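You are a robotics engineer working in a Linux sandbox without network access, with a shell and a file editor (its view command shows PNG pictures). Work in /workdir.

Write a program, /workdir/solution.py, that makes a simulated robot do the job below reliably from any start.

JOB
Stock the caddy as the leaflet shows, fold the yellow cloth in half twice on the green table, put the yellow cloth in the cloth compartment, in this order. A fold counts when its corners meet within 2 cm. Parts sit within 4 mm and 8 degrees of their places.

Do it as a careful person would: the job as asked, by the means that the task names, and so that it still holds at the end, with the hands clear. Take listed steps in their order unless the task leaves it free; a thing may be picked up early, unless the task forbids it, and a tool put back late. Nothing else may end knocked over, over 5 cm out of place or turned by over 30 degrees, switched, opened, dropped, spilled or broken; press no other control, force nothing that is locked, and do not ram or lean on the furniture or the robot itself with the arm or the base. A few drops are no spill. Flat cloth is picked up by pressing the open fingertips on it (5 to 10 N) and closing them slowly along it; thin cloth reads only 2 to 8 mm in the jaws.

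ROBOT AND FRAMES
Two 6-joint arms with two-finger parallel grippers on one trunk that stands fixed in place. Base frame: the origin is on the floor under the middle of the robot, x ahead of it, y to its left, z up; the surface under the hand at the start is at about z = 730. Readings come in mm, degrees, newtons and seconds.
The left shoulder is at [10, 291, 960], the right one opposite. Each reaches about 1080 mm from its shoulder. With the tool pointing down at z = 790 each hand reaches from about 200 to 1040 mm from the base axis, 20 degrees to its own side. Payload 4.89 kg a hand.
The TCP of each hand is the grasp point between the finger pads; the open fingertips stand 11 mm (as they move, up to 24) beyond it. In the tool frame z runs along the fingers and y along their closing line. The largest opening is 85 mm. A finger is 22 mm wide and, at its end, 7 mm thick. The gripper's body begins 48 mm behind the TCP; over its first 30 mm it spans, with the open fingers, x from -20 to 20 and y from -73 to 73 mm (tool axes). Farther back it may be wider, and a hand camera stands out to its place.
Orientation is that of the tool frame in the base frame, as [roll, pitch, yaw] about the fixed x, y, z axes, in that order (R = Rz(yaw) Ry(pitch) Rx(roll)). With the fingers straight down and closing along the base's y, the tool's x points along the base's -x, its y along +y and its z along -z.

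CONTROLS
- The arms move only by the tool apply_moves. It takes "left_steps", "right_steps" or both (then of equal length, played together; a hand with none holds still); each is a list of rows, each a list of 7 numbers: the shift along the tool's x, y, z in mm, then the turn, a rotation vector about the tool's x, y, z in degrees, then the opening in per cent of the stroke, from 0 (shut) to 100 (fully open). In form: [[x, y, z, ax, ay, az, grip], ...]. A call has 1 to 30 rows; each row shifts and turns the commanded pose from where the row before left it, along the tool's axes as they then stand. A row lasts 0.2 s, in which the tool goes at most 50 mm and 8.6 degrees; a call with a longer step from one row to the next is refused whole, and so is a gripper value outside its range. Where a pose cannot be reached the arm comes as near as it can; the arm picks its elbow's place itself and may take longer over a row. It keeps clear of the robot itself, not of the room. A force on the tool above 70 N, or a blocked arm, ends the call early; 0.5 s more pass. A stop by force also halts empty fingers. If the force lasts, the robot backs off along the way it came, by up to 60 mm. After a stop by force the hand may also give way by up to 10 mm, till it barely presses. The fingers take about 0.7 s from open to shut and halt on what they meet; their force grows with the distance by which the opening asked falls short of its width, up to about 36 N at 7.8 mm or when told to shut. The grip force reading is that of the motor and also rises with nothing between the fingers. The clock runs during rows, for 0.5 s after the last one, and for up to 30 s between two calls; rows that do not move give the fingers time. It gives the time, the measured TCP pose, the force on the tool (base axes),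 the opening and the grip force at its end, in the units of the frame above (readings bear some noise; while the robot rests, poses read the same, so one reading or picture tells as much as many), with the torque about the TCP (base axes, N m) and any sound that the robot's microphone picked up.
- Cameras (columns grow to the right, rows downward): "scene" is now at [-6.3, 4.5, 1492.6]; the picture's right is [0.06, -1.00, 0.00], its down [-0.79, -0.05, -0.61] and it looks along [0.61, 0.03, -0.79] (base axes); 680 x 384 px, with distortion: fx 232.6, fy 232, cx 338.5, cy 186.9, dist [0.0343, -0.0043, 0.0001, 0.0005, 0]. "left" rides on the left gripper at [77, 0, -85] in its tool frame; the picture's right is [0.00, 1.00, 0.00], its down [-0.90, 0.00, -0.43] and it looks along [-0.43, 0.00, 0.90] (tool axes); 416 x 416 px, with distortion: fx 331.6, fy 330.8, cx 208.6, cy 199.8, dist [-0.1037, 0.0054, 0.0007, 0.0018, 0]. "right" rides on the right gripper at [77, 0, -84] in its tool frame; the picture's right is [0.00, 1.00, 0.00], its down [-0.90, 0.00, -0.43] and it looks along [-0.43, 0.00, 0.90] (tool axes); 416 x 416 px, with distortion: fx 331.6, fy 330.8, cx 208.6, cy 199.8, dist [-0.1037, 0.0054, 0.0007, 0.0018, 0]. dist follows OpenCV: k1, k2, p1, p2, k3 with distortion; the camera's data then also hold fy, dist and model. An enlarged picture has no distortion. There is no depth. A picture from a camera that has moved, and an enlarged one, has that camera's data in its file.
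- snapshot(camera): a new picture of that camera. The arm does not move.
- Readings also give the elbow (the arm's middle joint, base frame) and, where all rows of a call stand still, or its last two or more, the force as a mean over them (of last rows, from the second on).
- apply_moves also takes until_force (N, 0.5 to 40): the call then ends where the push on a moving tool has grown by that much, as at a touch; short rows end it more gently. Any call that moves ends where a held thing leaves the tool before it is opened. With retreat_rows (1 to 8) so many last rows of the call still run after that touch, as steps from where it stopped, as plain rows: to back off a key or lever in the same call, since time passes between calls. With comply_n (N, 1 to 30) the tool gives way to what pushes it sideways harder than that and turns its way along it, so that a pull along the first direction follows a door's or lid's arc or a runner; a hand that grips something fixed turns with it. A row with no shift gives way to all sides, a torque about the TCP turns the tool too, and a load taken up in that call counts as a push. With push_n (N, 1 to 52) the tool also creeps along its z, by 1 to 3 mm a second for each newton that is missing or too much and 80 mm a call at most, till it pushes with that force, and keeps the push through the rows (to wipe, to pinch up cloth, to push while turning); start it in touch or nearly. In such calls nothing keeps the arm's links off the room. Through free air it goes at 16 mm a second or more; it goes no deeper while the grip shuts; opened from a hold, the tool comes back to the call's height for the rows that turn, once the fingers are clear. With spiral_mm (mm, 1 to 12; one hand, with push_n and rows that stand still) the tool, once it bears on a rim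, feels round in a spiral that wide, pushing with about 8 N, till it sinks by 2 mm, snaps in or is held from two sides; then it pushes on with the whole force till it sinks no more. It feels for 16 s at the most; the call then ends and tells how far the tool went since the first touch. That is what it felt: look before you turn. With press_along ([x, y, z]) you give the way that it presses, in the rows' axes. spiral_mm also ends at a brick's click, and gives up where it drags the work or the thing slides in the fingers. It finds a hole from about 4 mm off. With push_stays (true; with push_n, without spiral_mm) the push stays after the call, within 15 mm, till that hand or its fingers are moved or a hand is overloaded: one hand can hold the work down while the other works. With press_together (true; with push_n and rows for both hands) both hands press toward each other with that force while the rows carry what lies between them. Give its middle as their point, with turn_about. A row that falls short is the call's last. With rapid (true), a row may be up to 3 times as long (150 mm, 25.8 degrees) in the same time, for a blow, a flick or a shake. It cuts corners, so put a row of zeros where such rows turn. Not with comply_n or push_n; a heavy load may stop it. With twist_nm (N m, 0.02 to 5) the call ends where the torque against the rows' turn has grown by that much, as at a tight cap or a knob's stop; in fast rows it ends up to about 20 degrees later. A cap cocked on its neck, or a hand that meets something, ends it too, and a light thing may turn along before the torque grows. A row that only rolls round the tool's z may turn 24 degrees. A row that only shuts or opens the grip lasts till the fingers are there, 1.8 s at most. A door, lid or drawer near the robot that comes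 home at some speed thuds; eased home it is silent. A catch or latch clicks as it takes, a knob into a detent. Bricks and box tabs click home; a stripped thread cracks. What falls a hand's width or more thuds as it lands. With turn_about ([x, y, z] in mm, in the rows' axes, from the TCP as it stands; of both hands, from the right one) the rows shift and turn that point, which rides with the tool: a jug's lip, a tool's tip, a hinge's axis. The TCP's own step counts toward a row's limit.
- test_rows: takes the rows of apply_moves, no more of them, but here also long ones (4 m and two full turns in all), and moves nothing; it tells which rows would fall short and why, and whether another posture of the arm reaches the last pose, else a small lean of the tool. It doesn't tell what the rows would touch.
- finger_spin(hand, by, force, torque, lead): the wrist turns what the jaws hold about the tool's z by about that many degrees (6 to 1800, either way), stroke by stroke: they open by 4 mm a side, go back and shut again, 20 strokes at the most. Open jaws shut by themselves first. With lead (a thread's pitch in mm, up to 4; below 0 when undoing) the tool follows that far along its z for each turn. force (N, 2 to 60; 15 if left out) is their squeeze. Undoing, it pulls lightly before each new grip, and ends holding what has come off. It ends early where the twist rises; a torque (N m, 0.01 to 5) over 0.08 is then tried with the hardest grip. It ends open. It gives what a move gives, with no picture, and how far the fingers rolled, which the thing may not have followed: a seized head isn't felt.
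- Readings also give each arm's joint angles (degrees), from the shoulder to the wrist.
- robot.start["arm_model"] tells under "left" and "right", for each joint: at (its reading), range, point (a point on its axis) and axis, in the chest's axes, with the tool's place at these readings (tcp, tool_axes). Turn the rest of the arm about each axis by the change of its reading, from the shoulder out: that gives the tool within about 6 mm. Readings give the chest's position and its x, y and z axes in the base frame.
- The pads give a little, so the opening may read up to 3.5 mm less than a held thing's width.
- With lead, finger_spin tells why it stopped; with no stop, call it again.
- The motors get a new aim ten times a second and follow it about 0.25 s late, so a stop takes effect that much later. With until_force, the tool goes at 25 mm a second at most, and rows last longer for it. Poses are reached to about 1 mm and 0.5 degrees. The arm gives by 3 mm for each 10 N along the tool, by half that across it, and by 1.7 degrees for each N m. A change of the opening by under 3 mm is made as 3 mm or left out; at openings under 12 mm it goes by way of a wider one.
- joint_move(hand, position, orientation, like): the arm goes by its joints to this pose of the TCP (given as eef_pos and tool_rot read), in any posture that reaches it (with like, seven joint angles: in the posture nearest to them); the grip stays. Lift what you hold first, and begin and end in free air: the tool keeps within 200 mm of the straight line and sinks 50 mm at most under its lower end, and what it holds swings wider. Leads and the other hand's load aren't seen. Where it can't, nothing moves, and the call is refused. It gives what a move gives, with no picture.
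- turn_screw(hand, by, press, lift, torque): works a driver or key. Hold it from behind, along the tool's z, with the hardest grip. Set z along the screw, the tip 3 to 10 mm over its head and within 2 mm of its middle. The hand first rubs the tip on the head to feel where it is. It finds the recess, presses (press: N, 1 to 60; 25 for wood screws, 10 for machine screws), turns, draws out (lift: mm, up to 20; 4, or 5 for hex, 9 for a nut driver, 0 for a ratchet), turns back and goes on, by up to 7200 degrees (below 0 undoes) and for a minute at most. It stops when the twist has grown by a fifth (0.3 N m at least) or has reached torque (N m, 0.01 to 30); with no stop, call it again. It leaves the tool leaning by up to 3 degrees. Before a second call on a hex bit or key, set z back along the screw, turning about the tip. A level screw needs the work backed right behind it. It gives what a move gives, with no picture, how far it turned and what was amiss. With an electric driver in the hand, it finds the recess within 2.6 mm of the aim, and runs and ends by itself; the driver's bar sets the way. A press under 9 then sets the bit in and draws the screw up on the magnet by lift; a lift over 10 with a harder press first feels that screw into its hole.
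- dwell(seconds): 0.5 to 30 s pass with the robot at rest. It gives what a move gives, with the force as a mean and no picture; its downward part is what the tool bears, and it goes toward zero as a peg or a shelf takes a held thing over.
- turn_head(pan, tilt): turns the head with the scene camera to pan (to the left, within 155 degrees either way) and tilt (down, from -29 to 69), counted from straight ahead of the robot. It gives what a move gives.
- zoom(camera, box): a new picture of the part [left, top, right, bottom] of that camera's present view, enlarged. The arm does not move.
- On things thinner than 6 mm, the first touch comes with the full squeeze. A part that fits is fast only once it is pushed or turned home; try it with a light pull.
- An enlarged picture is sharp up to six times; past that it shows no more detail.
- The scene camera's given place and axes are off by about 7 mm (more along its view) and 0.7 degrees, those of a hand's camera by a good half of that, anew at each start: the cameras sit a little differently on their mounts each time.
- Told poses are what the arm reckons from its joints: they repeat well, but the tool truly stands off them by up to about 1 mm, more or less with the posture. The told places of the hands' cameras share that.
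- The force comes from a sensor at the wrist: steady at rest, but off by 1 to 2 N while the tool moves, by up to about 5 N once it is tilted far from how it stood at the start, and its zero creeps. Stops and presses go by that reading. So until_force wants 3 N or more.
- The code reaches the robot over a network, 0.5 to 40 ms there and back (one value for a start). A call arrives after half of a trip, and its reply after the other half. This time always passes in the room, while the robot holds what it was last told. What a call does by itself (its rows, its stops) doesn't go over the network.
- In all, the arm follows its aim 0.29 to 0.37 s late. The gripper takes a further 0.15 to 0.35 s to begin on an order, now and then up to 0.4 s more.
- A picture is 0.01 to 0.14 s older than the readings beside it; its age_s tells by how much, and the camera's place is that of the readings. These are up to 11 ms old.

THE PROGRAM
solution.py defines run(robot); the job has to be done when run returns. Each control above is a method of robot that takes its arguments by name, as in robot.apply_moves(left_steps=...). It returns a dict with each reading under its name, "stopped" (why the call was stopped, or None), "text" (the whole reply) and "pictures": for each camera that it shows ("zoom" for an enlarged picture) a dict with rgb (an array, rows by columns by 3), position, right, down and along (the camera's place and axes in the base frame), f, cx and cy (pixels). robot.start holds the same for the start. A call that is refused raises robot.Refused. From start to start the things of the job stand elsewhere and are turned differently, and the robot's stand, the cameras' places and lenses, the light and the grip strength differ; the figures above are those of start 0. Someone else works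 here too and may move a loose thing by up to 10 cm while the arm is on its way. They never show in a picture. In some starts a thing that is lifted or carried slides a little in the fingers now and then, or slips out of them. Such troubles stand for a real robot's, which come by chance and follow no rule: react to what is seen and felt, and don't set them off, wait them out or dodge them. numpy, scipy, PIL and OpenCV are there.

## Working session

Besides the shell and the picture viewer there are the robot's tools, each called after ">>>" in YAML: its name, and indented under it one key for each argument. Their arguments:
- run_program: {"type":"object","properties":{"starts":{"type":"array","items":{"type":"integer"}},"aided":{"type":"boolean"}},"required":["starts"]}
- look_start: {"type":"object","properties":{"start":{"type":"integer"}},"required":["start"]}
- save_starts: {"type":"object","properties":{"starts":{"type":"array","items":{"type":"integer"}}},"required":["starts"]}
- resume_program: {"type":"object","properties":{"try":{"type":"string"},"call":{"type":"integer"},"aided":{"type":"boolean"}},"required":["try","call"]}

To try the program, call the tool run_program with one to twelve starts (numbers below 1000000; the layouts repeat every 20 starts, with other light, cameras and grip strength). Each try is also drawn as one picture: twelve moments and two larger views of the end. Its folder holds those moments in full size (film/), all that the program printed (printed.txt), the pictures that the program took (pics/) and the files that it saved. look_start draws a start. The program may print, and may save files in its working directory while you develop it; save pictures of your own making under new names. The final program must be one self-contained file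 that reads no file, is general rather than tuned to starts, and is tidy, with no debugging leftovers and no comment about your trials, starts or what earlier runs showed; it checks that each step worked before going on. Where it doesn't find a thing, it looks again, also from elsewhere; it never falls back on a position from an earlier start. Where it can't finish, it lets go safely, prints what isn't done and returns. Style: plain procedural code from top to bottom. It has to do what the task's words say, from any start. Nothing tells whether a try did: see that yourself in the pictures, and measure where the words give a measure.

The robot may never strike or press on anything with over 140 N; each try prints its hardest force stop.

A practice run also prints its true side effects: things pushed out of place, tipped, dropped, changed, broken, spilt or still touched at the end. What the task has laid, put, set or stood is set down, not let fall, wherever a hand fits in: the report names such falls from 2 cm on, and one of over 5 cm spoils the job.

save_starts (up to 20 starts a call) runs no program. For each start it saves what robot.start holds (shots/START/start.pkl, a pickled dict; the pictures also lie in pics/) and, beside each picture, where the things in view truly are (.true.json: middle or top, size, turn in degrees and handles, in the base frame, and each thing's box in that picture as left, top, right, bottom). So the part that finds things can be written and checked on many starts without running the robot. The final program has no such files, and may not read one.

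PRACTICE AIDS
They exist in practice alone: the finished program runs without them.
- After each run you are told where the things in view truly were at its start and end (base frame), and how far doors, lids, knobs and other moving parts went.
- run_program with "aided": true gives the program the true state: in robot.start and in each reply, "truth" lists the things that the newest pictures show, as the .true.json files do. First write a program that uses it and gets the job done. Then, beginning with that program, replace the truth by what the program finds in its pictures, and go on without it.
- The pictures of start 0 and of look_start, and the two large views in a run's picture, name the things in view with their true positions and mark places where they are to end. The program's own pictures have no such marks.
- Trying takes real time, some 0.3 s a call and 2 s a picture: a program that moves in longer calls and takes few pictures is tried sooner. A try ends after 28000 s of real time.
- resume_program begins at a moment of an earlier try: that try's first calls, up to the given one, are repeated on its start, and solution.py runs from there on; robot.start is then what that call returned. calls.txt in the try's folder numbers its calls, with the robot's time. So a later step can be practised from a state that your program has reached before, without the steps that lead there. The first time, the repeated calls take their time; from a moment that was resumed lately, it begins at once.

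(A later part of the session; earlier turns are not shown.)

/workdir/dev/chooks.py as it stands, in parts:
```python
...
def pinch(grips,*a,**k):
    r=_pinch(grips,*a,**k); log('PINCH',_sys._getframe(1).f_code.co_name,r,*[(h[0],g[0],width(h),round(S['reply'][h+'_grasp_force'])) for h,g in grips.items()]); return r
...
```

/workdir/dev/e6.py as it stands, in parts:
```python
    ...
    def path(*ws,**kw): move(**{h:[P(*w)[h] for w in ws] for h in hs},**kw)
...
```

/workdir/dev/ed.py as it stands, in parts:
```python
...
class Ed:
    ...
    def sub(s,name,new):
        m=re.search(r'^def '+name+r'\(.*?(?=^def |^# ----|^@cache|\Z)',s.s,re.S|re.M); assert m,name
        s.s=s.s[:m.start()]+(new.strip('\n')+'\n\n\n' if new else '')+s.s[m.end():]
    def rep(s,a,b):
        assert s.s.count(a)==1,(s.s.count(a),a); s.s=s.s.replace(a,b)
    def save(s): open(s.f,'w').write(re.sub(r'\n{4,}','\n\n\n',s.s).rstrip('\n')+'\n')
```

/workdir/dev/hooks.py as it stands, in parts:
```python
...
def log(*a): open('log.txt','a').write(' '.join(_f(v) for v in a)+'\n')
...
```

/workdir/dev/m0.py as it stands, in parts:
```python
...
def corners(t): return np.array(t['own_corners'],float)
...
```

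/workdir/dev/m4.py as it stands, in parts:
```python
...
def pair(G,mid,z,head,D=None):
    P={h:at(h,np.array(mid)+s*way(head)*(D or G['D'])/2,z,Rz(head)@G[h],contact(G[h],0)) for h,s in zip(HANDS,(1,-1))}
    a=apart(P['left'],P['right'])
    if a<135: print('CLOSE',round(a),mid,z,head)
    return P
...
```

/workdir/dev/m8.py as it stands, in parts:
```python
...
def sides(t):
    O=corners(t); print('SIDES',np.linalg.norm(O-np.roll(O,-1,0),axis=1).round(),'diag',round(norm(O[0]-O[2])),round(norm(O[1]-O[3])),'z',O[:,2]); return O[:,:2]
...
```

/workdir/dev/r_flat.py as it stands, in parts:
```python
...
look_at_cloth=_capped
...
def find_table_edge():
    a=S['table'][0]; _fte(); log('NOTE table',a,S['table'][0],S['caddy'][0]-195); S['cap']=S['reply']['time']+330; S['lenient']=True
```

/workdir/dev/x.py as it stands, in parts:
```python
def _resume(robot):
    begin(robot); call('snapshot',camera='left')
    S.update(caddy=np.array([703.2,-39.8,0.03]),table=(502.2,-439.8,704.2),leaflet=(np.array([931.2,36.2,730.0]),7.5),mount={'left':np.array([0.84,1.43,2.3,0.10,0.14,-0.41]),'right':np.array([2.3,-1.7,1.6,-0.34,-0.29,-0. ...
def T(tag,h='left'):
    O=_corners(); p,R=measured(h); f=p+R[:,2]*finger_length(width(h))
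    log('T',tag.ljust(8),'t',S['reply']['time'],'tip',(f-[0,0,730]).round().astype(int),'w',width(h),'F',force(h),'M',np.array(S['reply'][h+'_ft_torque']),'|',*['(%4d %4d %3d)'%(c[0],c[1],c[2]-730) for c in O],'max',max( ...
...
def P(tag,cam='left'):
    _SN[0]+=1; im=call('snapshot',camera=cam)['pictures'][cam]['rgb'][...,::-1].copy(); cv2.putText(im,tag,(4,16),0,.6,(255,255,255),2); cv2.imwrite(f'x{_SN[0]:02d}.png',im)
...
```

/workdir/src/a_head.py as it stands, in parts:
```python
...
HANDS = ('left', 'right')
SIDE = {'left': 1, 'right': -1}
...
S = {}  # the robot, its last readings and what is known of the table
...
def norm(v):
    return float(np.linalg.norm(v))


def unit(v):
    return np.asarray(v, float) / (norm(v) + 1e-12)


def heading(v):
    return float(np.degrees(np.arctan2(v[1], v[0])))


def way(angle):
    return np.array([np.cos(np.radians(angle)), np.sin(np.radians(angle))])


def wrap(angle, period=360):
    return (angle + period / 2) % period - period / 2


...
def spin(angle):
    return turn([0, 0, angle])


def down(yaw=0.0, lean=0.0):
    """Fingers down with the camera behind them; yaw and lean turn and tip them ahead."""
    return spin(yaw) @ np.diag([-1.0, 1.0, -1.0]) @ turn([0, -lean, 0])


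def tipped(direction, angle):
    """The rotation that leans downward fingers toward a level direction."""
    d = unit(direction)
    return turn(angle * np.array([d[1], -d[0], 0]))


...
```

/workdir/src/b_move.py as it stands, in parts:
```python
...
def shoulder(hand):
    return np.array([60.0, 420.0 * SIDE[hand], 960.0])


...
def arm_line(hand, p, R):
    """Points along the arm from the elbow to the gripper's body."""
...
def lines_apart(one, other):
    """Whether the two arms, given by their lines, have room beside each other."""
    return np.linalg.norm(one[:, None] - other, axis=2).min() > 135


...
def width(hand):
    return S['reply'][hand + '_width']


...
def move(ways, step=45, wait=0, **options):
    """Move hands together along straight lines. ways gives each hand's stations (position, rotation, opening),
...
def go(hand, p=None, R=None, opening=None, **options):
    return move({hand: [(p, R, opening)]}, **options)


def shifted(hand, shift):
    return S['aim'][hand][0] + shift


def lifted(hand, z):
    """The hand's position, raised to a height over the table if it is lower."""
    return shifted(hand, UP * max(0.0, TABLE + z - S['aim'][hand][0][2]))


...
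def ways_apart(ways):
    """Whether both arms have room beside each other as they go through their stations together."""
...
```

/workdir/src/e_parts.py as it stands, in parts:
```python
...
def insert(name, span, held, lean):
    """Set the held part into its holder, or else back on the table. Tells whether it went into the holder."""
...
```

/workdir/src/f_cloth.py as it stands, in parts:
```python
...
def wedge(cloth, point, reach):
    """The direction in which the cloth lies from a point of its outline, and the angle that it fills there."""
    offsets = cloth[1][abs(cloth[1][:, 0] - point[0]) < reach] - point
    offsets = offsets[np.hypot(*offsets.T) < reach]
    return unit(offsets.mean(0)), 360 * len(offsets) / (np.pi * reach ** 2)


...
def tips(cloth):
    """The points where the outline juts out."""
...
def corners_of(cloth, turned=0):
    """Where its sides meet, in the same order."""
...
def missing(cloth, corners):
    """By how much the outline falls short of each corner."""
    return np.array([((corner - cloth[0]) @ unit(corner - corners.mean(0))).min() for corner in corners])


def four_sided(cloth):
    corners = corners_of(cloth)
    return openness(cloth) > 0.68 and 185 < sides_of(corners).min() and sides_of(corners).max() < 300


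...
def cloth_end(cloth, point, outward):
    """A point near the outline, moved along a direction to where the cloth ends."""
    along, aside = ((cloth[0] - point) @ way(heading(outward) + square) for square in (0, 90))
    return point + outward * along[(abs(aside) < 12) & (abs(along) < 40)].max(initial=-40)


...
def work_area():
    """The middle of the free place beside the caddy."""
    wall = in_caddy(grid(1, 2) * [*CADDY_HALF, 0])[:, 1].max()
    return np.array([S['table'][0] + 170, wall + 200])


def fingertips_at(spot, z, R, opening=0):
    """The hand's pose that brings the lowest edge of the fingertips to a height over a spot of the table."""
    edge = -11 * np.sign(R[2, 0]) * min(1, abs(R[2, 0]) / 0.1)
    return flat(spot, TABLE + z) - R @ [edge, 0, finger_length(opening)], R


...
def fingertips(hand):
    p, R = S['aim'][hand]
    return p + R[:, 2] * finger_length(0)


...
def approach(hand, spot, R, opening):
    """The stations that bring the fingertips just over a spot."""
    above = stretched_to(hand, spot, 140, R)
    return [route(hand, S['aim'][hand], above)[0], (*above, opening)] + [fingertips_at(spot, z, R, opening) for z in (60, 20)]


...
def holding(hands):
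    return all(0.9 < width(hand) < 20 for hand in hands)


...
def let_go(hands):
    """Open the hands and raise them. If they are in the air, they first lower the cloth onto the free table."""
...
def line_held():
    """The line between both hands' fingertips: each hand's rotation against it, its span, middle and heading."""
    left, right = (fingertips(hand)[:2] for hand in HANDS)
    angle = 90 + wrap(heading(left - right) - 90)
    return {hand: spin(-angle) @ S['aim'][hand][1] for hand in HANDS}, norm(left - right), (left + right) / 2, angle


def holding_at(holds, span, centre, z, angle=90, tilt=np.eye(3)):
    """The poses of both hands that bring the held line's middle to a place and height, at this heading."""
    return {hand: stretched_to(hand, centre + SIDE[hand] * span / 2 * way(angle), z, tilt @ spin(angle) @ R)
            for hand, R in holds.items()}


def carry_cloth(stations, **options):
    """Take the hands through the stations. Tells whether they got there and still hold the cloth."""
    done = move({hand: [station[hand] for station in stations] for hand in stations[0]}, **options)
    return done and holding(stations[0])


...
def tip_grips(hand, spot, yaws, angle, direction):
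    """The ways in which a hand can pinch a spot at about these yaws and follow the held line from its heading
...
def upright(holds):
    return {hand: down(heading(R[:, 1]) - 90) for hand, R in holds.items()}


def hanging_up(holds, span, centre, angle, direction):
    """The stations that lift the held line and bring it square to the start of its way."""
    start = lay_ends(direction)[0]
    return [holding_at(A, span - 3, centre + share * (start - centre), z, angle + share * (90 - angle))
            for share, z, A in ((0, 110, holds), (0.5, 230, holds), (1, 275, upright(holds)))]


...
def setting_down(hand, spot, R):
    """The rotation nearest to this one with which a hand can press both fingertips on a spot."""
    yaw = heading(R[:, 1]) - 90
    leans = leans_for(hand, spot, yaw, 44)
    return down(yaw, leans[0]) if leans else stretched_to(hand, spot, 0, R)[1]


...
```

```bash
cd /workdir; cat src/a_head.py src/b_move.py; cat dev/hooks.py dev/chooks.py dev/r_flat.py
```

```text
"""Stock the caddy, fold the yellow cloth in half twice and lay it in the cloth compartment.

Lengths are in mm and angles in degrees. A pose is a position and a rotation matrix in the base frame.
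"""
from functools import cache

import cv2
import numpy as np
from scipy.ndimage import map_coordinates
from scipy.optimize import least_squares
from scipy.spatial.transform import Rotation

TABLE = 730.0
UP = np.array([0.0, 0.0, 1.0])
HANDS = ('left', 'right')
SIDE = {'left': 1, 'right': -1}
CAMERA = np.array([77.0, 0.0, -85.0])
STRETCH = (180, 803)  # how near to its shoulder and how far from it an arm holds its wrist
PARKED = {'left': (430, 480, 1050), 'right': (400, -640, 1050)}

# The parts, in the leaflet's order. shape: convex pieces from the foot up, each a colour and (height, radius) pairs.
# place: the holder's middle and the height of its rim, in the caddy's frame. rim: the rim's radius.
# hold: the fingertips' height on the part. width: what the jaws close on.
PARTS = {
    'dusting brush': dict(
        shape=[('brown', [(0, 12.4), (35, 12.4), (39, 10.5)]), (None, [(39, 9.8), (49, 9.8)]),
               ('dark', [(49, 9.8), (70.5, 13), (74.5, 9.7)])],
        place=(-54.1, -59.6, 27.8), rim=15.2, hold=26, width=26),
    'screen cleaner': dict(
        shape=[('blue', [(0, 15), (54, 15), (62, 13), (68, 9)]), ('white', [(65, 10), (87.5, 10), (88.5, 9)])],
        place=(-54.1, 0.2, 27.8), rim=17.7, hold=36, width=30),
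    'contact spray can': dict(
        shape=[('red', [(0, 17.5), (63, 17.5)]), (None, [(63, 17.5), (74, 15.8)]),
               ('red', [(73, 15.8), (93, 15.8), (95, 14.3)])],
        place=(-54.1, 60.0, 27.8), rim=20.1, hold=46, width=35),
    'fuse pack': dict(
        shape=[('yellow', [(0, 1), (29, 1)])],
        place=(-116.7, -2.8, 17.6), rim=0, hold=15, width=22),
    'tape roll': dict(
        shape=[('orange', [(0, 26), (18.4, 26)])],
        place=(-117.0, 54.5, 23.0), rim=0, hold=6, width=52),
    'heat paste': dict(
        shape=[('grey', [(0, 14), (36, 14)]), ('white', [(36, 14), (37, 14)])],
        place=(-130.8, -44.6, 19.7), rim=16.5, hold=18, width=28),
    'solder dispenser': dict(
        shape=[('green', [(0, 9.7), (51, 9.7)]), ('dark', [(51, 10.3), (59, 10.3), (61, 7)])],
        place=(-100.0, -70.2, 23.8), rim=12.5, hold=32, width=21),
}
JAW_ROOM = 11.0
FUSE_HALF = (24.7, 10.7)
CADDY_HALF = (155.0, 93.0)
CADDY_FLOOR = 6.0
COMPARTMENT = np.array([66.0, 0.0, CADDY_FLOOR])
COMPARTMENT_HALF = np.array([85.0, 89.0])
CLOTH = 274.0
FOLD_HEADING = 132.0  # of the first crease: both hands then have room for the second fold

# Ranges of greenness, warmth and lightness (see tones).
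COLOURS = {
    'table': ((0.11, 0.30), (-0.12, 0.12), (-1.5, 0.9)),
    'grey': ((-0.08, 0.09), (0.02, 0.38), (-1.5, 1.5)),
    'red': ((-1.0, -0.11), (0.25, 2.5), (-2.0, 1.5)),
    'orange': ((-0.14, 0.16), (0.5, 2.5), (-1.2, 1.5)),
    'yellow': ((0.15, 1.0), (0.45, 2.5), (-1.3, 1.5)),
    'brown': ((-0.03, 0.18), (0.42, 1.05), (-1.3, 0.15)),
    'blue': ((-0.1, 0.25), (-2.0, -0.25), (-2.0, 1.0)),
    'green': ((0.27, 1.0), (-0.3, 0.25), (-1.8, -0.1)),
    'white': ((-0.07, 0.10), (0.08, 0.38), (-0.2, 1.5)),
    'dark': ((-0.08, 0.11), (0.0, 0.40), (-2.2, -0.2)),
}

S = {}  # the robot, its last readings and what is known of the table


# ---------------------------------------------------------------- geometry

def norm(v):
    return float(np.linalg.norm(v))


def unit(v):
    return np.asarray(v, float) / (norm(v) + 1e-12)


def heading(v):
    return float(np.degrees(np.arctan2(v[1], v[0])))


def way(angle):
    return np.array([np.cos(np.radians(angle)), np.sin(np.radians(angle))])


def wrap(angle, period=360):
    return (angle + period / 2) % period - period / 2


def flat(xy, z=0.0):
    return np.array([xy[0], xy[1], z], float)


def turn(vector):
    return Rotation.from_rotvec(np.radians(vector)).as_matrix()


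def spin(angle):
    return turn([0, 0, angle])


def down(yaw=0.0, lean=0.0):
    """Fingers down with the camera behind them; yaw and lean turn and tip them ahead."""
    return spin(yaw) @ np.diag([-1.0, 1.0, -1.0]) @ turn([0, -lean, 0])


def tipped(direction, angle):
    """The rotation that leans downward fingers toward a level direction."""
    d = unit(direction)
    return turn(angle * np.array([d[1], -d[0], 0]))


def grid(half, step):
    """Level shifts on a square grid."""
    ticks = np.arange(-half, half + step / 2, step)
    return np.stack(np.meshgrid(ticks, ticks, [0.0], indexing='ij'), -1).reshape(-1, 3)

# ---------------------------------------------------------------- the arms

def shoulder(hand):
    return np.array([60.0, 420.0 * SIDE[hand], 960.0])


def wrist(hand, p, R):
    """The wrist's middle seen from the shoulder, the normal of the arm's plane and the axis that bends the wrist."""
    centre = p - 242 * R[:, 2] - shoulder(hand)
    swing = heading(centre) + SIDE[hand] * np.degrees(np.arcsin(min(1.0, 134 / norm(centre[:2]))))
    normal = flat(way(swing + 90))
    return centre, normal, unit(np.cross(R[:, 2], normal))


def stretch_and_roll(hand, p, R):
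    """How far the arm has to stretch for a pose, and the angle of its last joint."""
    centre, normal, axis = wrist(hand, p, R)
    span = centre - 100 * axis
    roll = np.degrees(np.arctan2(-R[:, 0] @ np.cross(axis, R[:, 2]), -R[:, 0] @ axis))
    return norm(span - normal * (span @ normal)), SIDE[hand] * roll


def reachable(hand, p, R):
    stretch, roll = stretch_and_roll(hand, p, R)
    return STRETCH[0] < stretch < STRETCH[1] and abs(roll) < 160


def arm_line(hand, p, R):
    """Points along the arm from the elbow to the gripper's body."""
    centre, normal, axis = wrist(hand, p, R)
    bend = centre - 100 * axis
    forearm = bend + SIDE[hand] * 127 * normal
    span = forearm - normal * (forearm @ normal)
    length = min(norm(span), 816)
    along = (length ** 2 + 425 ** 2 - 392 ** 2) / (2 * length)
    elbow = along * unit(span) + np.sqrt(max(0, 425 ** 2 - along ** 2)) * np.cross(unit(span), normal)
    joints = [elbow, forearm, bend, centre, centre + 142 * R[:, 2]]
    return shoulder(hand) + np.vstack([np.linspace(a, b, 8) for a, b in zip(joints, joints[1:])])


def lines_apart(one, other):
    """Whether the two arms, given by their lines, have room beside each other."""
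    return np.linalg.norm(one[:, None] - other, axis=2).min() > 135


def finger_length(opening):
    """How far the fingertips stand beyond the TCP."""
    return np.sqrt(57.15 ** 2 - (opening / 2 - 4.9) ** 2) - 32.9


@cache
def hand_points(opening):
    """Points all over the fingers, the gripper, the camera and the wrist, in the tool frame."""
    tip, jaw = finger_length(opening), opening / 2
    boxes = [((-11, 11), (jaw, jaw + 8), (tip - 20, tip)), ((-11, 11), (jaw, jaw + 14), (tip - 40, tip - 20)),
             ((-14, 14), (jaw, jaw + 28), (-48, tip - 40)), ((-20, 20), (0, max(jaw + 31, 62)), (-78, -48)),
             ((-38, 38), (0, 50), (-150, -78)), ((50, 102), (0, 23), (-115, -74)), ((-45, 45), (0, 45), (-290, -150))]
    half = np.vstack([np.stack(np.meshgrid(*[np.linspace(a, b, int((b - a) / 14) + 2) for a, b in box]), -1).reshape(-1, 3)
                      for box in boxes])
    return np.vstack([half, half * [1, -1, 1]])


def box_gap(local, half):
    beyond = abs(local) - half
    return (np.linalg.norm(np.maximum(beyond, 0), axis=1) + np.minimum(beyond.max(1), 0)).min(initial=np.inf)


def in_compartment(points, margin=0):
    local = (points[..., :2] - in_caddy(COMPARTMENT)[:2]) @ spin(S['caddy'][2])[:2, :2]
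    return (abs(local) < COMPARTMENT_HALF + margin).all(-1)


def clearance(points, but=None):
    """The least distance from the points to the caddy, the leaflet and the parts."""
    foot, angle = S['leaflet']
    gaps = [box_gap((points[~in_compartment(points, -10)] - in_caddy([0, 0, 12])) @ spin(S['caddy'][2]), (*CADDY_HALF, 12)),
            box_gap((points - foot) @ spin(angle) @ turn([0, 20, 0]) - [70, 0, 141], (76, 216, 147))]
    for name, pose in S['parts'].items():
        if name != but:
            local = (points - middle(name, pose)) @ pose[1]
            if name == 'fuse pack':
                gaps.append(box_gap(local, (*FUSE_HALF, height(name) / 2)))
            else:
                gaps.append(box_gap(np.c_[np.hypot(local[:, 0], local[:, 1]), local[:, 2]], (radius(name), height(name) / 2)))
    return min(gaps)


def call(control, **arguments):
    reply = getattr(S['robot'], control)(**arguments)
    if 'left_eef_pos' in reply:
        S['reply'] = reply
    return reply


def width(hand):
    return S['reply'][hand + '_width']


def force(hand):
    return np.array(S['reply'][hand + '_ft_force'], float)


def measured(hand):
    angles = S['reply'][hand + '_tool_rot']
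    return np.array(S['reply'][hand + '_eef_pos'], float), Rotation.from_euler('xyz', angles, degrees=True).as_matrix()


def move(ways, step=45, wait=0, **options):
    """Move hands together along straight lines. ways gives each hand's stations (position, rotation, opening),
    where None or nothing keeps a value. Tells whether the move ran to its end."""
    aims = {hand: S['aim'][hand] for hand in ways}
    rows = {hand: [] for hand in ways}
    for stations in zip(*ways.values()):
        legs, count = {}, 1
        for hand, station in zip(ways, stations):
            p, R, opening = (*station, None, None)[:3]
            p0, R0 = aims[hand]
            aims[hand] = (p0 if p is None else np.array(p, float), R0 if R is None else R)
            if opening is not None:
                S['grip'][hand] = float(np.clip(opening / 0.85, 0, 100))
            legs[hand] = (R0, aims[hand][0] - p0, Rotation.from_matrix(R0.T @ aims[hand][1]).as_rotvec(degrees=True))
            count = max(count, int(np.ceil(norm(legs[hand][1]) / step)), int(np.ceil(norm(legs[hand][2]) / 8)))
        for hand, (R0, shift, rotation) in legs.items():
            rows[hand] += [[*(shift @ R0 @ turn(rotation * i / count) / count).tolist(), *(rotation / count).tolist(),
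                            S['grip'][hand]] for i in range(count)]
    for hand in ways:
        rows[hand] += [[0, 0, 0, 0, 0, 0, S['grip'][hand]]] * wait
    for first in range(0, len(rows[hand]), 30):
        steps = {hand + '_steps': rows[hand][first:first + 30] for hand in ways}
        if call('apply_moves', **steps, **options)['stopped']:
            break
    misses = {hand: norm(measured(hand)[0] - aims[hand][0]) for hand in ways}
    for hand in ways:
        exact = not S['reply']['stopped'] and 'push_n' not in options and misses[hand] < 8
        S['aim'][hand] = aims[hand] if exact else measured(hand)
    return not S['reply']['stopped'] and max(misses.values()) < 25


def go(hand, p=None, R=None, opening=None, **options):
    return move({hand: [(p, R, opening)]}, **options)


def shifted(hand, shift):
    return S['aim'][hand][0] + shift


def lifted(hand, z):
    """The hand's position, raised to a height over the table if it is lower."""
    return shifted(hand, UP * max(0.0, TABLE + z - S['aim'][hand][0][2]))


def route(hand, start, goal):
    """Stations from one pose to another that turn the last joint through its middle, not against its stop."""
    first, last = (stretch_and_roll(hand, *pose)[1] for pose in (start, goal))
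    if abs(last - first) < 140:
        return [goal]
    return [((start[0] + goal[0]) / 2, goal[1] @ spin(SIDE[hand] * (last - first) / 2)), goal]


def along_route(stations):
    """Poses on the way through the stations."""
    for (p0, R0), (p1, R1) in zip(stations, stations[1:]):
        rotation = Rotation.from_matrix(R0.T @ R1).as_rotvec(degrees=True)
        for share in np.linspace(0, 1, int(norm(p1 - p0) / 25 + norm(rotation) / 20) + 2):
            yield p0 + share * (p1 - p0), R0 @ turn(share * rotation)


def ways_apart(ways):
    """Whether both arms have room beside each other as they go through their stations together."""
    for share in np.arange(0.25, len(ways['left']), 0.25):
        lines = []
        for hand in HANDS:
            (p0, R0), (p1, R1) = (station[:2] for station in ([S['aim'][hand]] + ways[hand])[int(share):int(share) + 2])
            rotation = Rotation.from_matrix(R0.T @ R1).as_rotvec(degrees=True)
            lines.append(arm_line(hand, p0 + share % 1 * (p1 - p0), R0 @ turn(share % 1 * rotation)))
        if not lines_apart(*lines):
            return False
    return True


def travel(hand, p, R, opening=None, then=()):
    """Take an empty hand to a pose over the things on the table, and on through further stations."""
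    points = hand_points(85)
    for z in (150, 220, 290, 360):
        first = (lifted(hand, z), S['aim'][hand][1])
        stations = [first] + route(hand, first, (p + UP * max(0, TABLE + z - p[2]), R))
        if 'leaflet' not in S or min(clearance(q + points @ A.T) for q, A in along_route(stations)) > 8:
            break
    stations = [first] + [(q, A, opening) for q, A in stations[1:] + [(p, R)]]
    return move({hand: stations + list(then)}, wait=1)


def park(hand):
    travel(hand, np.array(PARKED[hand], float), down())


def view(point, R, distance):
    """The pose from which a hand's camera sees a point a little above the picture's middle."""
    return point - R @ (CAMERA + distance * np.array([-0.27, 0, 0.963])), R


def snapshot(hand):
    return remounted(call('snapshot', camera=hand)['pictures'][hand], S['mount'][hand])


def head_picture(point=None, size=0):
    """The head's whole picture, or an enlarged one that spans about this size around a point."""
    if point is None:
        pic = S['wide'] = call('snapshot', camera='scene')['pictures']['scene']
    else:
        wide = S['wide']
        u, v = project(wide, point - S['head shift'])
        half = size / 2 * wide['f'] / ((point - wide['position']) @ wide['along'])
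        box = np.clip([u - 1.77 * half, v - half, u + 1.77 * half, v + half], 0, wide['rgb'].shape[1::-1] * 2)
        pic = call('zoom', camera='scene', box=[int(edge) for edge in box])['pictures']['zoom']
    return dict(pic, position=pic['position'] + S['head shift'])

# ======== development hooks
import sys as _sys, pickle as _pk, time as _tm
_T={}; _PICS=[]
def _f(v):
    if isinstance(v,(tuple,list)): return '('+' '.join(_f(x) for x in v)+')'
    if isinstance(v,np.ndarray):
        if v.shape==(3,3): return 'R'+_f(Rotation.from_matrix(v).as_euler('xyz',degrees=True))
        return '['+' '.join(_f(x) for x in v)+']' if v.size<13 else f'<{v.shape}>'
    if isinstance(v,(float,np.floating)): return f'{v:.2f}' if abs(v)<1.5 else f'{v:.1f}'
    if isinstance(v,dict): return '{}'
    return str(v)
def log(*a): open('log.txt','a').write(' '.join(_f(v) for v in a)+'\n')
_call=call; _N=[0]
def call(control,**kw):
    r=_call(control,**kw); _N[0]+=1
    f=_sys._getframe(1); st=[]
    while f and len(st)<3:
        if f.f_code.co_name not in('move','go','w','<lambda>','call'): st.append(f'{f.f_code.co_name}:{f.f_lineno}')
        f=f.f_back
    hs=[h for h in HANDS if h+'_steps' in kw]
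    log(f'#{_N[0]}',r.get('time'),control[:4],st[0],*[(h[0],np.array(r[h+'_eef_pos']),'F',np.array(r[h+'_ft_force']),'w',r[h+'_width'],'gf',round(r[h+'_grasp_force'])) for h in hs],*(['STOP',r['stopped'][15:80]] if r.get('stopped') else []))
    ex=[l for l in r.get('text','').split('\n') if l.strip() and not l.startswith(('left','right','chest','head','time','truth','scene','zoom'))]
    ex=[l for l in ex if not l.startswith('stopped')]
    if ex and control=='apply_moves': log('     TEXT',' | '.join(ex)[:200])
    for t in r.get('truth') or []:
        n=t['name'].replace('orange ',''); o=_T.get(n)
        if 'centre' in t and n!='yellow cloth' and 'shirt' not in n and o and (norm(np.subtract(o['centre'],t['centre']))>1.5 or abs(o.get('tilt',0)-t.get('tilt',0))>1): log('     TRUTH',n,np.array(t['centre']),'tilt',t.get('tilt'),'yaw',t.get('yaw'),'was',np.array(o['centre']))
        _T[n]=t
    return r
def _wrap(n,show=lambda a,r:r):
    g=globals()[n]
    def w(*a,**k):
        r=g(*a,**k); log('   ',n,*[x for x in a if isinstance(x,str)],'->',show(a,r)); return r
    globals()[n]=w
def _err(a,r):
    t=_T.get(a[1]); return (r[1],'err',middle(a[1],r[0])-t['centre']) if t else r
def _held(a,r):
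    t=_T.get(a[1]); _PICS.append(({k:v for k,v in a[0].items() if k in('rgb','position','right','down','along','f','fy','cx','cy','dist')},a[1],a[2],measured('right'),S['caddy'],t)); _pk.dump(_PICS,open('held.pkl','wb'))
    return (r[1],'d',r[0][0]-a[2][0],r[0][1]-a[2][1],'err',middle(a[1],held_pose(r[0]))-t['centre'] if t else 0)
for _n in('fit_mount','fit_caddy','upside_down','seated','parts_from_hand','table_bounds','find_leaflet'): _wrap(_n)
_wrap('fit_resting',_err); _wrap('plan_grasp',lambda a,r:(r[0],round(heading(r[1][1][:,1])-90),r[2])); _wrap('likeness',lambda a,r:r) if 0 else 0

_lk=likeness
def likeness(pic,name,pose,shifts):
    r=_lk(pic,name,pose,shifts)
    if len(shifts)==1: log('    likeness',name,r)
    return r

# ======== cloth hooks
_ci=cloth_in; _K=[0]; _TAG=['']
def _corners():
    t=_T.get('yellow cloth'); return np.array(t['own_corners']) if t else None
def _gaps():
    O=_corners(); return [int(round(norm(O[i]-O[j]))) for i,j in((0,1),(1,2),(2,3),(3,0),(0,2),(1,3))] if O is not None else None
def cloth_in(pic,around,half,step,z):
    c=_ci(pic,around,half,step,z)
    if step==1 and c:
        _K[0]+=1; m=c[1].mean(0).round(); pts=flat(m,TABLE+z)+grid(230,1).reshape(461,461,3)[::-1,::-1]
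        u=project(pic,pts).astype(np.float32); im=np.ascontiguousarray(cv2.remap(pic['rgb'],u[...,0],u[...,1],cv2.INTER_LINEAR)[...,::-1])
        px=lambda q:(int(230-(q[1]-m[1])),int(230-(q[0]-m[0])))
        for q in tips(c): cv2.circle(im,px(q),3,(0,0,255),1)
        O=_corners()
        for i,q in enumerate(O if O is not None else []): cv2.putText(im,str(i),(px(q)[0]-4,px(q)[1]+4),0,0.5,(255,0,0),1)
        who=(_sys._getframe(2).f_back or _sys._getframe(2)).f_code.co_name[:7].strip('<>')
        cv2.imwrite(f'top{_K[0]:02d}_{who}.png',im)
        C=corners_of(c,-48 if abs(openness(c)-.5)<.06 and S.get('flat') else 0)
        log('LOOK',_K[0],who,'t',S['reply']['time'],'open',openness(c),'sides',sides_of(C),'miss',missing(c,C),'gaps',_gaps(),*(['faults',faults(c),'skew',skew(c)] if openness(c)>.75 else []))
        _PICS.append((who,c[0].astype(np.float32),O,S['table'],S['caddy'],_N[0])); _pk.dump(_PICS,open('looks.pkl','wb'))
    return c
_pinch=pinch
def pinch(grips,*a,**k):
    r=_pinch(grips,*a,**k); log('PINCH',_sys._getframe(1).f_code.co_name,r,*[(h[0],g[0],width(h),round(S['reply'][h+'_grasp_force'])) for h,g in grips.items()]); return r
def _stocked():
    for n in PARTS: S['parts'][n]=holder_pose(n); S['stocked'].append(n)
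def _rel(): 
    O=_corners(); return (O-O.mean(0)).round().astype(int).tolist()
_lac=look_at_cloth
def _capped(*a):
    if S['reply']['time']>S['cap']: raise RuntimeError('dev cap')
    return _lac(*a)
look_at_cloth=_capped
def _note(n,show=lambda *a:()):
    g=globals()[n]
    def w(*a,**k):
        log('NOTE',n,*show(*a)); return g(*a,**k)
    globals()[n]=w
_note('pinch_tips',lambda g,d:(d,''.join('r' if norm(x[2])<1 else 't' for x in g.values())))
_note('drag_out'); _note('let_go'); _note('square_up',lambda c:(skew(c),)); _note('iron',lambda c,i,*f:(round(heading(-i)),))
_ff=first_fold
def first_fold(c):
    S['cap']=max(S['cap'],S['reply']['time']+175) if not S.get('flat') else S['cap']; S['flat']=True; log('FLAT',S['reply']['time'],_gaps(),skew(c)); _ff(c)
_fo=folded
def folded(c,times,allowance):
    r=_fo(c,times,allowance); C=corners_of(c,-48)
    log('FOLD',times,allowance,r,S['reply']['time'],'sides',sides_of(C),'miss',missing(c,C),openness(c),'gaps',_gaps(),_rel() if times==2 else '',*([_corners().mean(0)-in_caddy(COMPARTMENT),c[1].mean(0)-in_caddy(COMPARTMENT)[:2]] if in_compartment(c[1].mean(0)) else []))
    return r or (S.get('lenient') and _fo(c,times,allowance+12))
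_sc=scoop
def scoop(tip,lean):
    r=_sc(tip,lean); log('STOW scoop',r,tip,S['table'][0],lean,width('left'),_gaps()); return r
_fte=find_table_edge
def find_table_edge():
    a=S['table'][0]; _fte(); log('NOTE table',a,S['table'][0],S['caddy'][0]-195); S['cap']=S['reply']['time']+330; S['lenient']=True
```

```bash
cd /workdir; grep -n "_resume" -A22 dev/x.py | head -70; grep -n "^def T\|^def P\|^def _variant" -A6 dev/x.py | head -40; cat sum.sh; cat dev/ed.py; cat build.sh
```

```text
2:def _resume(robot):
3-    begin(robot); call('snapshot',camera='left')
4-    S.update(caddy=np.array([703.2,-39.8,0.03]),table=(502.2,-439.8,704.2),leaflet=(np.array([931.2,36.2,730.0]),7.5),mount={'left':np.array([0.84,1.43,2.3,0.10,0.14,-0.41]),'right':np.array([2.3,-1.7,1.6,-0.34,-0.29,-0.11])}); _stocked(); log('NOTE',_tm.strftime('%X')); S['flat']=False
5-def T(tag,h='left'):
6-    O=_corners(); p,R=measured(h); f=p+R[:,2]*finger_length(width(h))
7-    log('T',tag.ljust(8),'t',S['reply']['time'],'tip',(f-[0,0,730]).round().astype(int),'w',width(h),'F',force(h),'M',np.array(S['reply'][h+'_ft_torque']),'|',*['(%4d %4d %3d)'%(c[0],c[1],c[2]-730) for c in O],'max',max(_gaps()),'open',_T['yellow cloth']['lies_open'])
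8-_SN=[0]
9-def P(tag,cam='left'):
10-    _SN[0]+=1; im=call('snapshot',camera=cam)['pictures'][cam]['rgb'][...,::-1].copy(); cv2.putText(im,tag,(4,16),0,.6,(255,255,255),2); cv2.imwrite(f'x{_SN[0]:02d}.png',im)
11-def slide_fingers(shifts, first, last, rise, pace=6, ease=2):
12-    openings = [*np.linspace(first, max(last, 12), int(abs(last - first) / pace) + 1)[1:], last, last, last]
13-    ways = {}
14-    for hand, shift in shifts.items():
15-        p, R = S['aim'][hand]; shift=np.append(shift,0)[:3]
16-        ways[hand] = [(p + shift * (opening - first) / (last - first) + UP * np.interp(opening, (12, 24), (ease, 0)) -
17-                       0.85 * (finger_length(opening) - finger_length(first)) * R[:, 2], R, opening) for opening in openings]
18-        ways[hand].append((ways[hand][-1][0] + UP * rise,))
19-    move(ways)
20-def fold2_one(strip,off=58,opening=64,N=8):
21-    c=corners_of(strip); angle=heading(c[2]-c[1]); spot=(c[1]+c[2])/2+off*way(angle+90)
22-    start=np.array([S['table'][0]+170,work_area()[1]-80]); holds={'left':down(-90)}; ahead=way(270)
23-    pinch({'left':(spot,down(angle-90),(0,0))},opening,N,5); T('pinch2')
24-    carry_cloth([holding_at(holds,0,spot,130,angle),holding_at(holds,0,start,125)],step=30,wait=2); T('hang2')
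5:def T(tag,h='left'):
6-    O=_corners(); p,R=measured(h); f=p+R[:,2]*finger_length(width(h))
7-    log('T',tag.ljust(8),'t',S['reply']['time'],'tip',(f-[0,0,730]).round().astype(int),'w',width(h),'F',force(h),'M',np.array(S['reply'][h+'_ft_torque']),'|',*['(%4d %4d %3d)'%(c[0],c[1],c[2]-730) for c in O],'max',max(_gaps()),'open',_T['yellow cloth']['lies_open'])
8-_SN=[0]
9:def P(tag,cam='left'):
10-    _SN[0]+=1; im=call('snapshot',camera=cam)['pictures'][cam]['rgb'][...,::-1].copy(); cv2.putText(im,tag,(4,16),0,.6,(255,255,255),2); cv2.imwrite(f'x{_SN[0]:02d}.png',im)
11-def slide_fingers(shifts, first, last, rise, pace=6, ease=2):
12-    openings = [*np.linspace(first, max(last, 12), int(abs(last - first) / pace) + 1)[1:], last, last, last]
13-    ways = {}
14-    for hand, shift in shifts.items():
15-        p, R = S['aim'][hand]; shift=np.append(shift,0)[:3]
--
52:def _variant(n):
53-    import os
54-    try:
55-        f='/tmp/variant_%s'%_KEY; k=int(open(f).read()) if os.path.exists(f) else 0; open(f,'w').write(str(k+1))
56-    except Exception as e: k=os.urandom(1)[0]
57-    log('NOTE variant',k); return k%n
58-def pat(spot,yaw,N=6):
#!/bin/bash
r=$1; shift
for s in "$@"; do echo "== $s"; python3 - runs/${r}_start$s/log.txt <<'P'
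import sys,re
o=''
for l in open(sys.argv[1]):
    w=l.split()
    if l.startswith('LOOK'):
        o+=f'{w[1]}:{w[6][1:]}'
        m=re.search(r'faults \[(.*)\] skew (\S+)',l)
        if m and float(w[6])>.8: o+=' f%.1f s%.0f'%(max(map(float,m.group(1).split())),float(m.group(2)))
        o+='|'
    elif l.startswith('NOTE pinch_tips'): o+=w[2]+w[3]+' '
    elif l.startswith('NOTE drag'): o+='D '
    elif l.startswith('NOTE let_go'): o+='x '
    elif l.startswith('NOTE square'): o+='SQ '
    elif l.startswith('NOTE iron'): o+='i'+w[2]+' '
    elif l.startswith('NOTE table'): o+='edge %.0f t%s '%(float(w[3])-float(w[4]),'')
    elif l.startswith('FOLD'):
        l=re.sub(r'(\d{2,})\.\d+',r'\1',l.strip()).replace('sides ','').replace('miss ','').replace('gaps ','').replace('FOLD ','F'); o+='\n  '+re.sub(r'\(\(.*\)\)','',l)+' '
    elif l.startswith(('FLAT','STOW','NOTE')): o+='\n  '+l.strip()+' '
    elif 'STOP' in l and 'as much as' not in l: o+='!'+w[3].split(':')[0]+':'+l.split('STOP')[1].split(':')[1][:22].strip()+' '
print(o)
P
done
import re
class Ed:
    def __init__(s,f='/workdir/src/f_cloth.py'): s.f=f; s.s=open(f).read()
    def sub(s,name,new):
        m=re.search(r'^def '+name+r'\(.*?(?=^def |^# ----|^@cache|\Z)',s.s,re.S|re.M); assert m,name
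        s.s=s.s[:m.start()]+(new.strip('\n')+'\n\n\n' if new else '')+s.s[m.end():]
    def rep(s,a,b):
        assert s.s.count(a)==1,(s.s.count(a),a); s.s=s.s.replace(a,b)
    def save(s): open(s.f,'w').write(re.sub(r'\n{4,}','\n\n\n',s.s).rstrip('\n')+'\n')
#!/bin/bash
# build.sh [extra dev files]
cd /workdir; cat src/[a-z]_*.py "$@" > solution.py; python3 -m py_compile solution.py && python3 -m pyflakes solution.py 2>/dev/null; wc -l solution.py
```

```bash
cd /workdir; mkdir -p bak; cp -r src bak/src_063; cat > /tmp/e1.py <<'EOF'
import sys; sys.path.insert(0,'dev')
from ed import Ed
e=Ed()
e.rep("clear_of_fingers = (v < 252) | (abs(u - pic['cx']) < 108)","clear_of_fingers = (v < 242) | (abs(u - pic['cx']) < 98)")
e.sub('lay_ends','''
def lay_ends():
    """Where the held edge begins and ends its way from the table's near edge toward the far side."""
    near, y = S['table'][0], work_area()[1] + 10
    far = shoulder('right')[0] + np.sqrt(1040 ** 2 - (y - 120 - shoulder('right')[1]) ** 2)
    return np.array([near - 60, y]), np.array([min(near + 285, far - 85), y])
''')
e.rep("def tip_grips(hand, spot, yaws, angle, direction):","def tip_grips(hand, spot, yaws, angle):")
e.rep("goal, grips = lay_ends(direction)[1] +","goal, grips = lay_ends()[1] +")
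e.rep("def hanging_up(holds, span, centre, angle, direction):","def hanging_up(holds, span, centre, angle):")
e.rep("start = lay_ends(direction)[0]","start = lay_ends()[0]")
e.sub('plan_edge','''
def plan_edge(cloth, ends, insets):
    """How both hands can pinch an edge near its ends, the left one first: the effort and the grips. Given an inset,
    the hem is rolled up that far from the end; else the tip is squeezed from its sides. It is better if the cloth
    turns over on its way, for a hem that stays rolled then lies on top."""
    along = unit(ends[0] - ends[1])
    angle = 90 + wrap(heading(along) - 90)
    if abs(angle - 90) > 110:
        return None
    turns_over = (cloth[1].mean(0) - ends[0]) @ way(angle - 90) > 0
    across = way(angle - 90 if turns_over else angle + 90)
    choices = []
    for hand, end, inset in zip(HANDS, ends, insets):
        other, inward = -SIDE[hand] * along, wedge(cloth, end, 45)[0]
        if inset:
            spot, shift, yaws = cloth_end(cloth, end + inset * other, -across) + V['in'] * across, V['shift'] * across, [angle]
        else:
            spot, shift, yaws = end + 26 * inward, 10 * other, heading(inward) + np.array([0, 25, -25])
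        choices.append([(effort, line, (spot, tipped(across, V['roll'] * bool(inset)) @ R, shift)) for effort, R, line in tip_grips(hand, spot, yaws, angle)])
    pairs = [(a[0] + b[0], {'left': a[2], 'right': b[2]}) for a in choices[0] for b in choices[1] if lines_apart(a[1], b[1])]
    for effort, grips in sorted(pairs, key=lambda pair: pair[0])[:12]:
        left, right = (grips[hand][0] for hand in HANDS)
        lift = hanging_up({hand: spin(-angle) @ grips[hand][1] for hand in HANDS}, norm(left - right) - 20, (left + right) / 2, angle)
        if ways_apart({hand: approach(hand, *grips[hand][:2], 42) + [station[hand] for station in lift] for hand in HANDS}):
            return effort + abs(angle - 90) / 200 + (not turns_over) * (0.3 + 2 * four_sided(cloth)), grips
    return None
''')
e.rep('''"""The grips and the direction with which the cloth is best hung up and laid down anew, or None."""''','''"""The grips with which the cloth is best hung up and laid down anew, or None."""''')
e.rep("best = (cost + plan[0], plan[1:])","best = (cost + plan[0], plan[1])")
e.sub('pinch_tips','''
def pinch_tips(grips):
    """Pinch up two tips. A hand that slides off tries again across the edge between them, a little farther in."""
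    if not pinch(grips, V['open'], V['N'], V['pace'], ease=V['ease']) and max(map(width, HANDS)) > 20:
        return False
    angle = line_held()[3]
    for hand, other in (HANDS, HANDS[::-1]):
        spot, R, _ = grips[hand]
        options = tip_grips(hand, spot, [angle], angle) if width(hand) <= 0.9 else []
        options = [A for _, A, line in options if lines_apart(line, arm_line(other, *S['aim'][other])) and A[:, 1] @ R[:, 1] > -0.1]
        if options:
            go(hand, lifted(hand, 50), opening=44)
            pinch({hand: (spot + 14 * way(angle + 90) * np.sign(way(angle + 90) @ (S['cloth'] - spot)), options[0], (0, 0))}, 44, 7, 8)
    return holding(HANDS)
''')
e.rep("def pinch(grips, opening, newtons=6, pace=6, floor=0):","def pinch(grips, opening, newtons=6, pace=6, floor=0, ease=2):")
e.rep("opening, 0, 8, pace)\n","opening, 0, 8, pace, ease)\n")
e.sub('unpinch','')
e.sub('stretch_edge','''
def stretch_edge(grips):
    """Hang the cloth from an edge, draw that taut and lay the cloth down. On the way it is drawn up over the table's
    edge, which combs out tucked corners. Leaving, the fingers unroll the hem. Gives the places where it was held."""
    start, end = lay_ends()
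    places = [grips[hand][0] for hand in HANDS]
    if pinch_tips(grips):
        holds, span, centre, angle = line_held()
        if carry_cloth(hanging_up(holds, span, centre, angle), wait=1):
            move({hand: [(shifted(hand, [0, SIDE[hand] * max(8, 155 - span / 2), 0]),)] for hand in HANDS}, step=4, until_force=3)
            holds, span = upright(holds), line_held()[1] - 5
            spots = {hand: end + [0, SIDE[hand] * span / 2] for hand in HANDS}
            turned = {hand: setting_down(hand, spots[hand] + [48, 0], spin(90) @ holds[hand]) for hand in HANDS}
            laying = [holding_at(holds, span, start + [x, 0], z) for x, z in ((5, 90), (70, 60))]
            laying += [{hand: fingertips_at(spots[hand] + [x, 0], z, turned[hand]) for hand in HANDS} for x, z in ((-30, 40), (0, V['z0']))]
            if carry_cloth(laying, step=30):
                move({hand: [(None, None, V['rel']), (None,), (None,)] + [fingertips_at(spots[hand] + [x, 0], z, turned[hand], V['rel'])
                             for x, z in ((0, V['z']), (V['slide'], V['z']), (V['slide'] + 5, 90))] for hand in HANDS}, step=12)
                return [spot + [40, 0] for spot in spots.values()]
        places = [fingertips(hand)[:2] for hand in HANDS]
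    let_go(HANDS)
    return places
''')
e.rep("            used = stretch_edge(*plan)","            S['cloth'] = cloth[1].mean(0)\n            used = stretch_edge(plan)")
e.rep("# ---------------------------------------------------------------- spreading the cloth\n","# ---------------------------------------------------------------- spreading the cloth\nV = {'in': 15, 'shift': 22, 'roll': 2, 'open': 44, 'N': 8, 'pace': 6, 'ease': 1, 'z0': 7, 'rel': 18, 'z': 5, 'slide': 48}\n")
# stowing
e.rep("goal = np.array([S['table'][0] + 42,","goal = np.array([S['table'][0] + 51 + missing(quarter, np.array([corner, spot]))[0] * 0,")
e.rep("((-22, -24), (-14, -6), (-10, 7))","((-13, -24), (-6, -6), (-2, 7))")
e.rep("if 34 < near - tip[0] < 54 and","if 25 < near - tip[0] < 43 and")
e.rep("np.array([near - 9, tip[1]]), xs.max() - near + 9,","np.array([near - 1, tip[1]]), xs.max() - near + 1,")
e.rep("S['table'][0] + 51 + missing(quarter, np.array([corner, spot]))[0] * 0,","S['table'][0] - 33 + ((quarter[0] - spot) @ outward).max(),")
e.save()
EOF
python3 /tmp/e1.py; sed -i "s/_note('pinch_tips',lambda g,d:(d,''.join('r' if norm(x\[2\])<1 else 't' for x in g.values())))/_note('pinch_tips',lambda g:('^' if (S['cloth']-g['left'][0])@way(heading(g['left'][0]-g['right'][0])-90)>0 else 'v',''.join('t' if abs(norm(x[2])-10)<.1 else 'r' for x in g.values())))/" dev/chooks.py; grep -n pinch_tips dev/chooks.py
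sed -n 2,10p dev/x.py > dev/common.py; sed -n 52,57p dev/x.py >> dev/common.py
cat > dev/u.py <<'EOF'
_KEY='u1'
def run(robot):
    _resume(robot); S['cap']=1e9; find_table_edge(); S['cap']=1e9
    cloth=look_at_cloth(work_area()+[30,0]); used=[]
    for k,v in enumerate([{}, {'roll':0}, {'in':25,'shift':0,'roll':0,'ease':2}, {'in':11,'open':36,'shift':18,'roll':2,'ease':1}]):
        V.update(v); log('NOTE V',str(V))
        C=corners_of(cloth); S['cloth']=cloth[1].mean(0)
        plan=plan_edge(cloth,C[[3,0]],(22,22))
        if not plan: log('NOTE noplan'); break
        _pt=pinch_tips
        def pt(g):
            r=_pt(g); P('pinch%d'%k); T('pinch'); return r
        globals()['pinch_tips']=pt
        stretch_edge(plan[1]); globals()['pinch_tips']=_pt
        cloth=look_at_cloth(work_area()+[30,0])
EOF
./build.sh dev/hooks.py dev/chooks.py dev/r_flat.py dev/common.py dev/u.py; cat xm.sh
```

```text
1937 solution.py
#!/bin/bash
# xm.sh RUN... : logs + one row per run
cd /workdir; for r in "$@"; do d=$(ls -d runs/${r}_* | head -1); echo == $r; grep "^T \|^NOTE var\|^LOOK\|STOP" $d/log.txt | sed 's/ F \[.*\] | / | /' | cut -c1-170; tail -3 $d/printed.txt; done
python3 - "$@" <<'P'
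import sys,glob,cv2,numpy as np
rows=[]; SZ=200
for r in sys.argv[1:]:
    d=glob.glob(f'runs/{r}_*')[0]
    fs=sorted(glob.glob(d+'/x*.png'))+sorted(glob.glob(d+'/top*.png'))[1:]
    rows.append([cv2.resize(cv2.imread(f)[120:340,120:340] if 'top' in f else cv2.imread(f),(SZ,SZ),interpolation=cv2.INTER_AREA) for f in fs])
if max(map(len,rows))<2: rows=[sum(rows,[])]
rows=[np.hstack(r) for r in rows]; W=max(r.shape[1] for r in rows)
cv2.imwrite('pics/m.png',np.vstack([np.pad(r,((0,0),(0,W-r.shape[1]),(0,0))) for r in rows]))
P
```

```bash
cd /workdir; sed -i "s/_note('pinch_tips',lambda g,d:(d,''.join('r' if norm(x\[2\])<1 else 't' for x in g.values())))/_note('pinch_tips',lambda g:('^' if (S['cloth']-g['left'][0])@way(heading(g['left'][0]-g['right'][0])-90)>0 else 'v',''.join('t' if abs(norm(x[2])-10)<.1 else 'r' for x in g.values())))/" dev/r_flat.py; grep -n pinch_tips dev/r_flat.py; ./build.sh dev/hooks.py dev/chooks.py dev/r_flat.py dev/common.py dev/u.py
```

```text
11:_note('pinch_tips',lambda g:('^' if (S['cloth']-g['left'][0])@way(heading(g['left'][0]-g['right'][0])-90)>0 else 'v',''.join('t' if abs(norm(x[2])-10)<.1 else 'r' for x in g.values())))
1937 solution.py
```

>>> resume_program:
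  try: "025_start5"
  call: 86
  aided: true

```text
start 5: the program ran to its end; ended at 346 s after 51 calls; force stops 0; side effects: none; picture: runs/064_start5/film.png
truly, at the start (base frame, mm): contact spray can middle [603.0, -238.0, 778.0], turned -55.0 degrees; screen cleaner middle [935.0, -224.0, 775.0], turned 111.0 degrees; dusting brush middle [939.0, -348.0, 768.0], turned -150.0 degrees; solder dispenser middle [886.0, -276.0, 761.0], turned -124.0 degrees; heat paste middle [729.0, -316.0, 749.0], turned -25.0 degrees; orange tape roll middle [640.0, -322.0, 739.0], turned 114.0 degrees; fuse pack middle [712.0, -202.0, 745.0], turned -67.0 degrees; yellow cloth middle [738.0, 242.0, 749.0], its own corners [[654.0, 287.0, 731.0], [688.0, 223.0, 730.0], [808.0, 166.0, 731.0], [713.0, 296.0, 733.0]], 22% lying open; green table top [848.0, 127.0, 730.0], turned -90.0 degrees; cloth compartment top [769.0, -40.0, 736.0], turned -90.0 degrees; grey caddy middle [703.0, -40.0, 744.0], turned -90.0 degrees
truly, at the end (base frame, mm): contact spray can middle [603.0, -238.0, 778.0], turned -55.0 degrees; screen cleaner middle [935.0, -224.0, 775.0], turned 111.0 degrees; dusting brush middle [939.0, -348.0, 768.0], turned -150.0 degrees; solder dispenser middle [886.0, -276.0, 761.0], turned -124.0 degrees; heat paste middle [729.0, -316.0, 749.0], turned -25.0 degrees; orange tape roll middle [640.0, -322.0, 739.0], turned 114.0 degrees; fuse pack middle [712.0, -202.0, 745.0], turned -67.0 degrees; yellow cloth middle [671.0, 269.0, 731.0], its own corners [[808.0, 403.0, 733.0], [808.0, 138.0, 731.0], [537.0, 132.0, 731.0], [541.0, 405.0, 731.0]], 96% lying open; green table top [848.0, 127.0, 730.0], turned -90.0 degrees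; cloth compartment top [769.0, -40.0, 736.0], turned -90.0 degrees; grey caddy middle [703.0, -40.0, 744.0], turned -90.0 degrees
```

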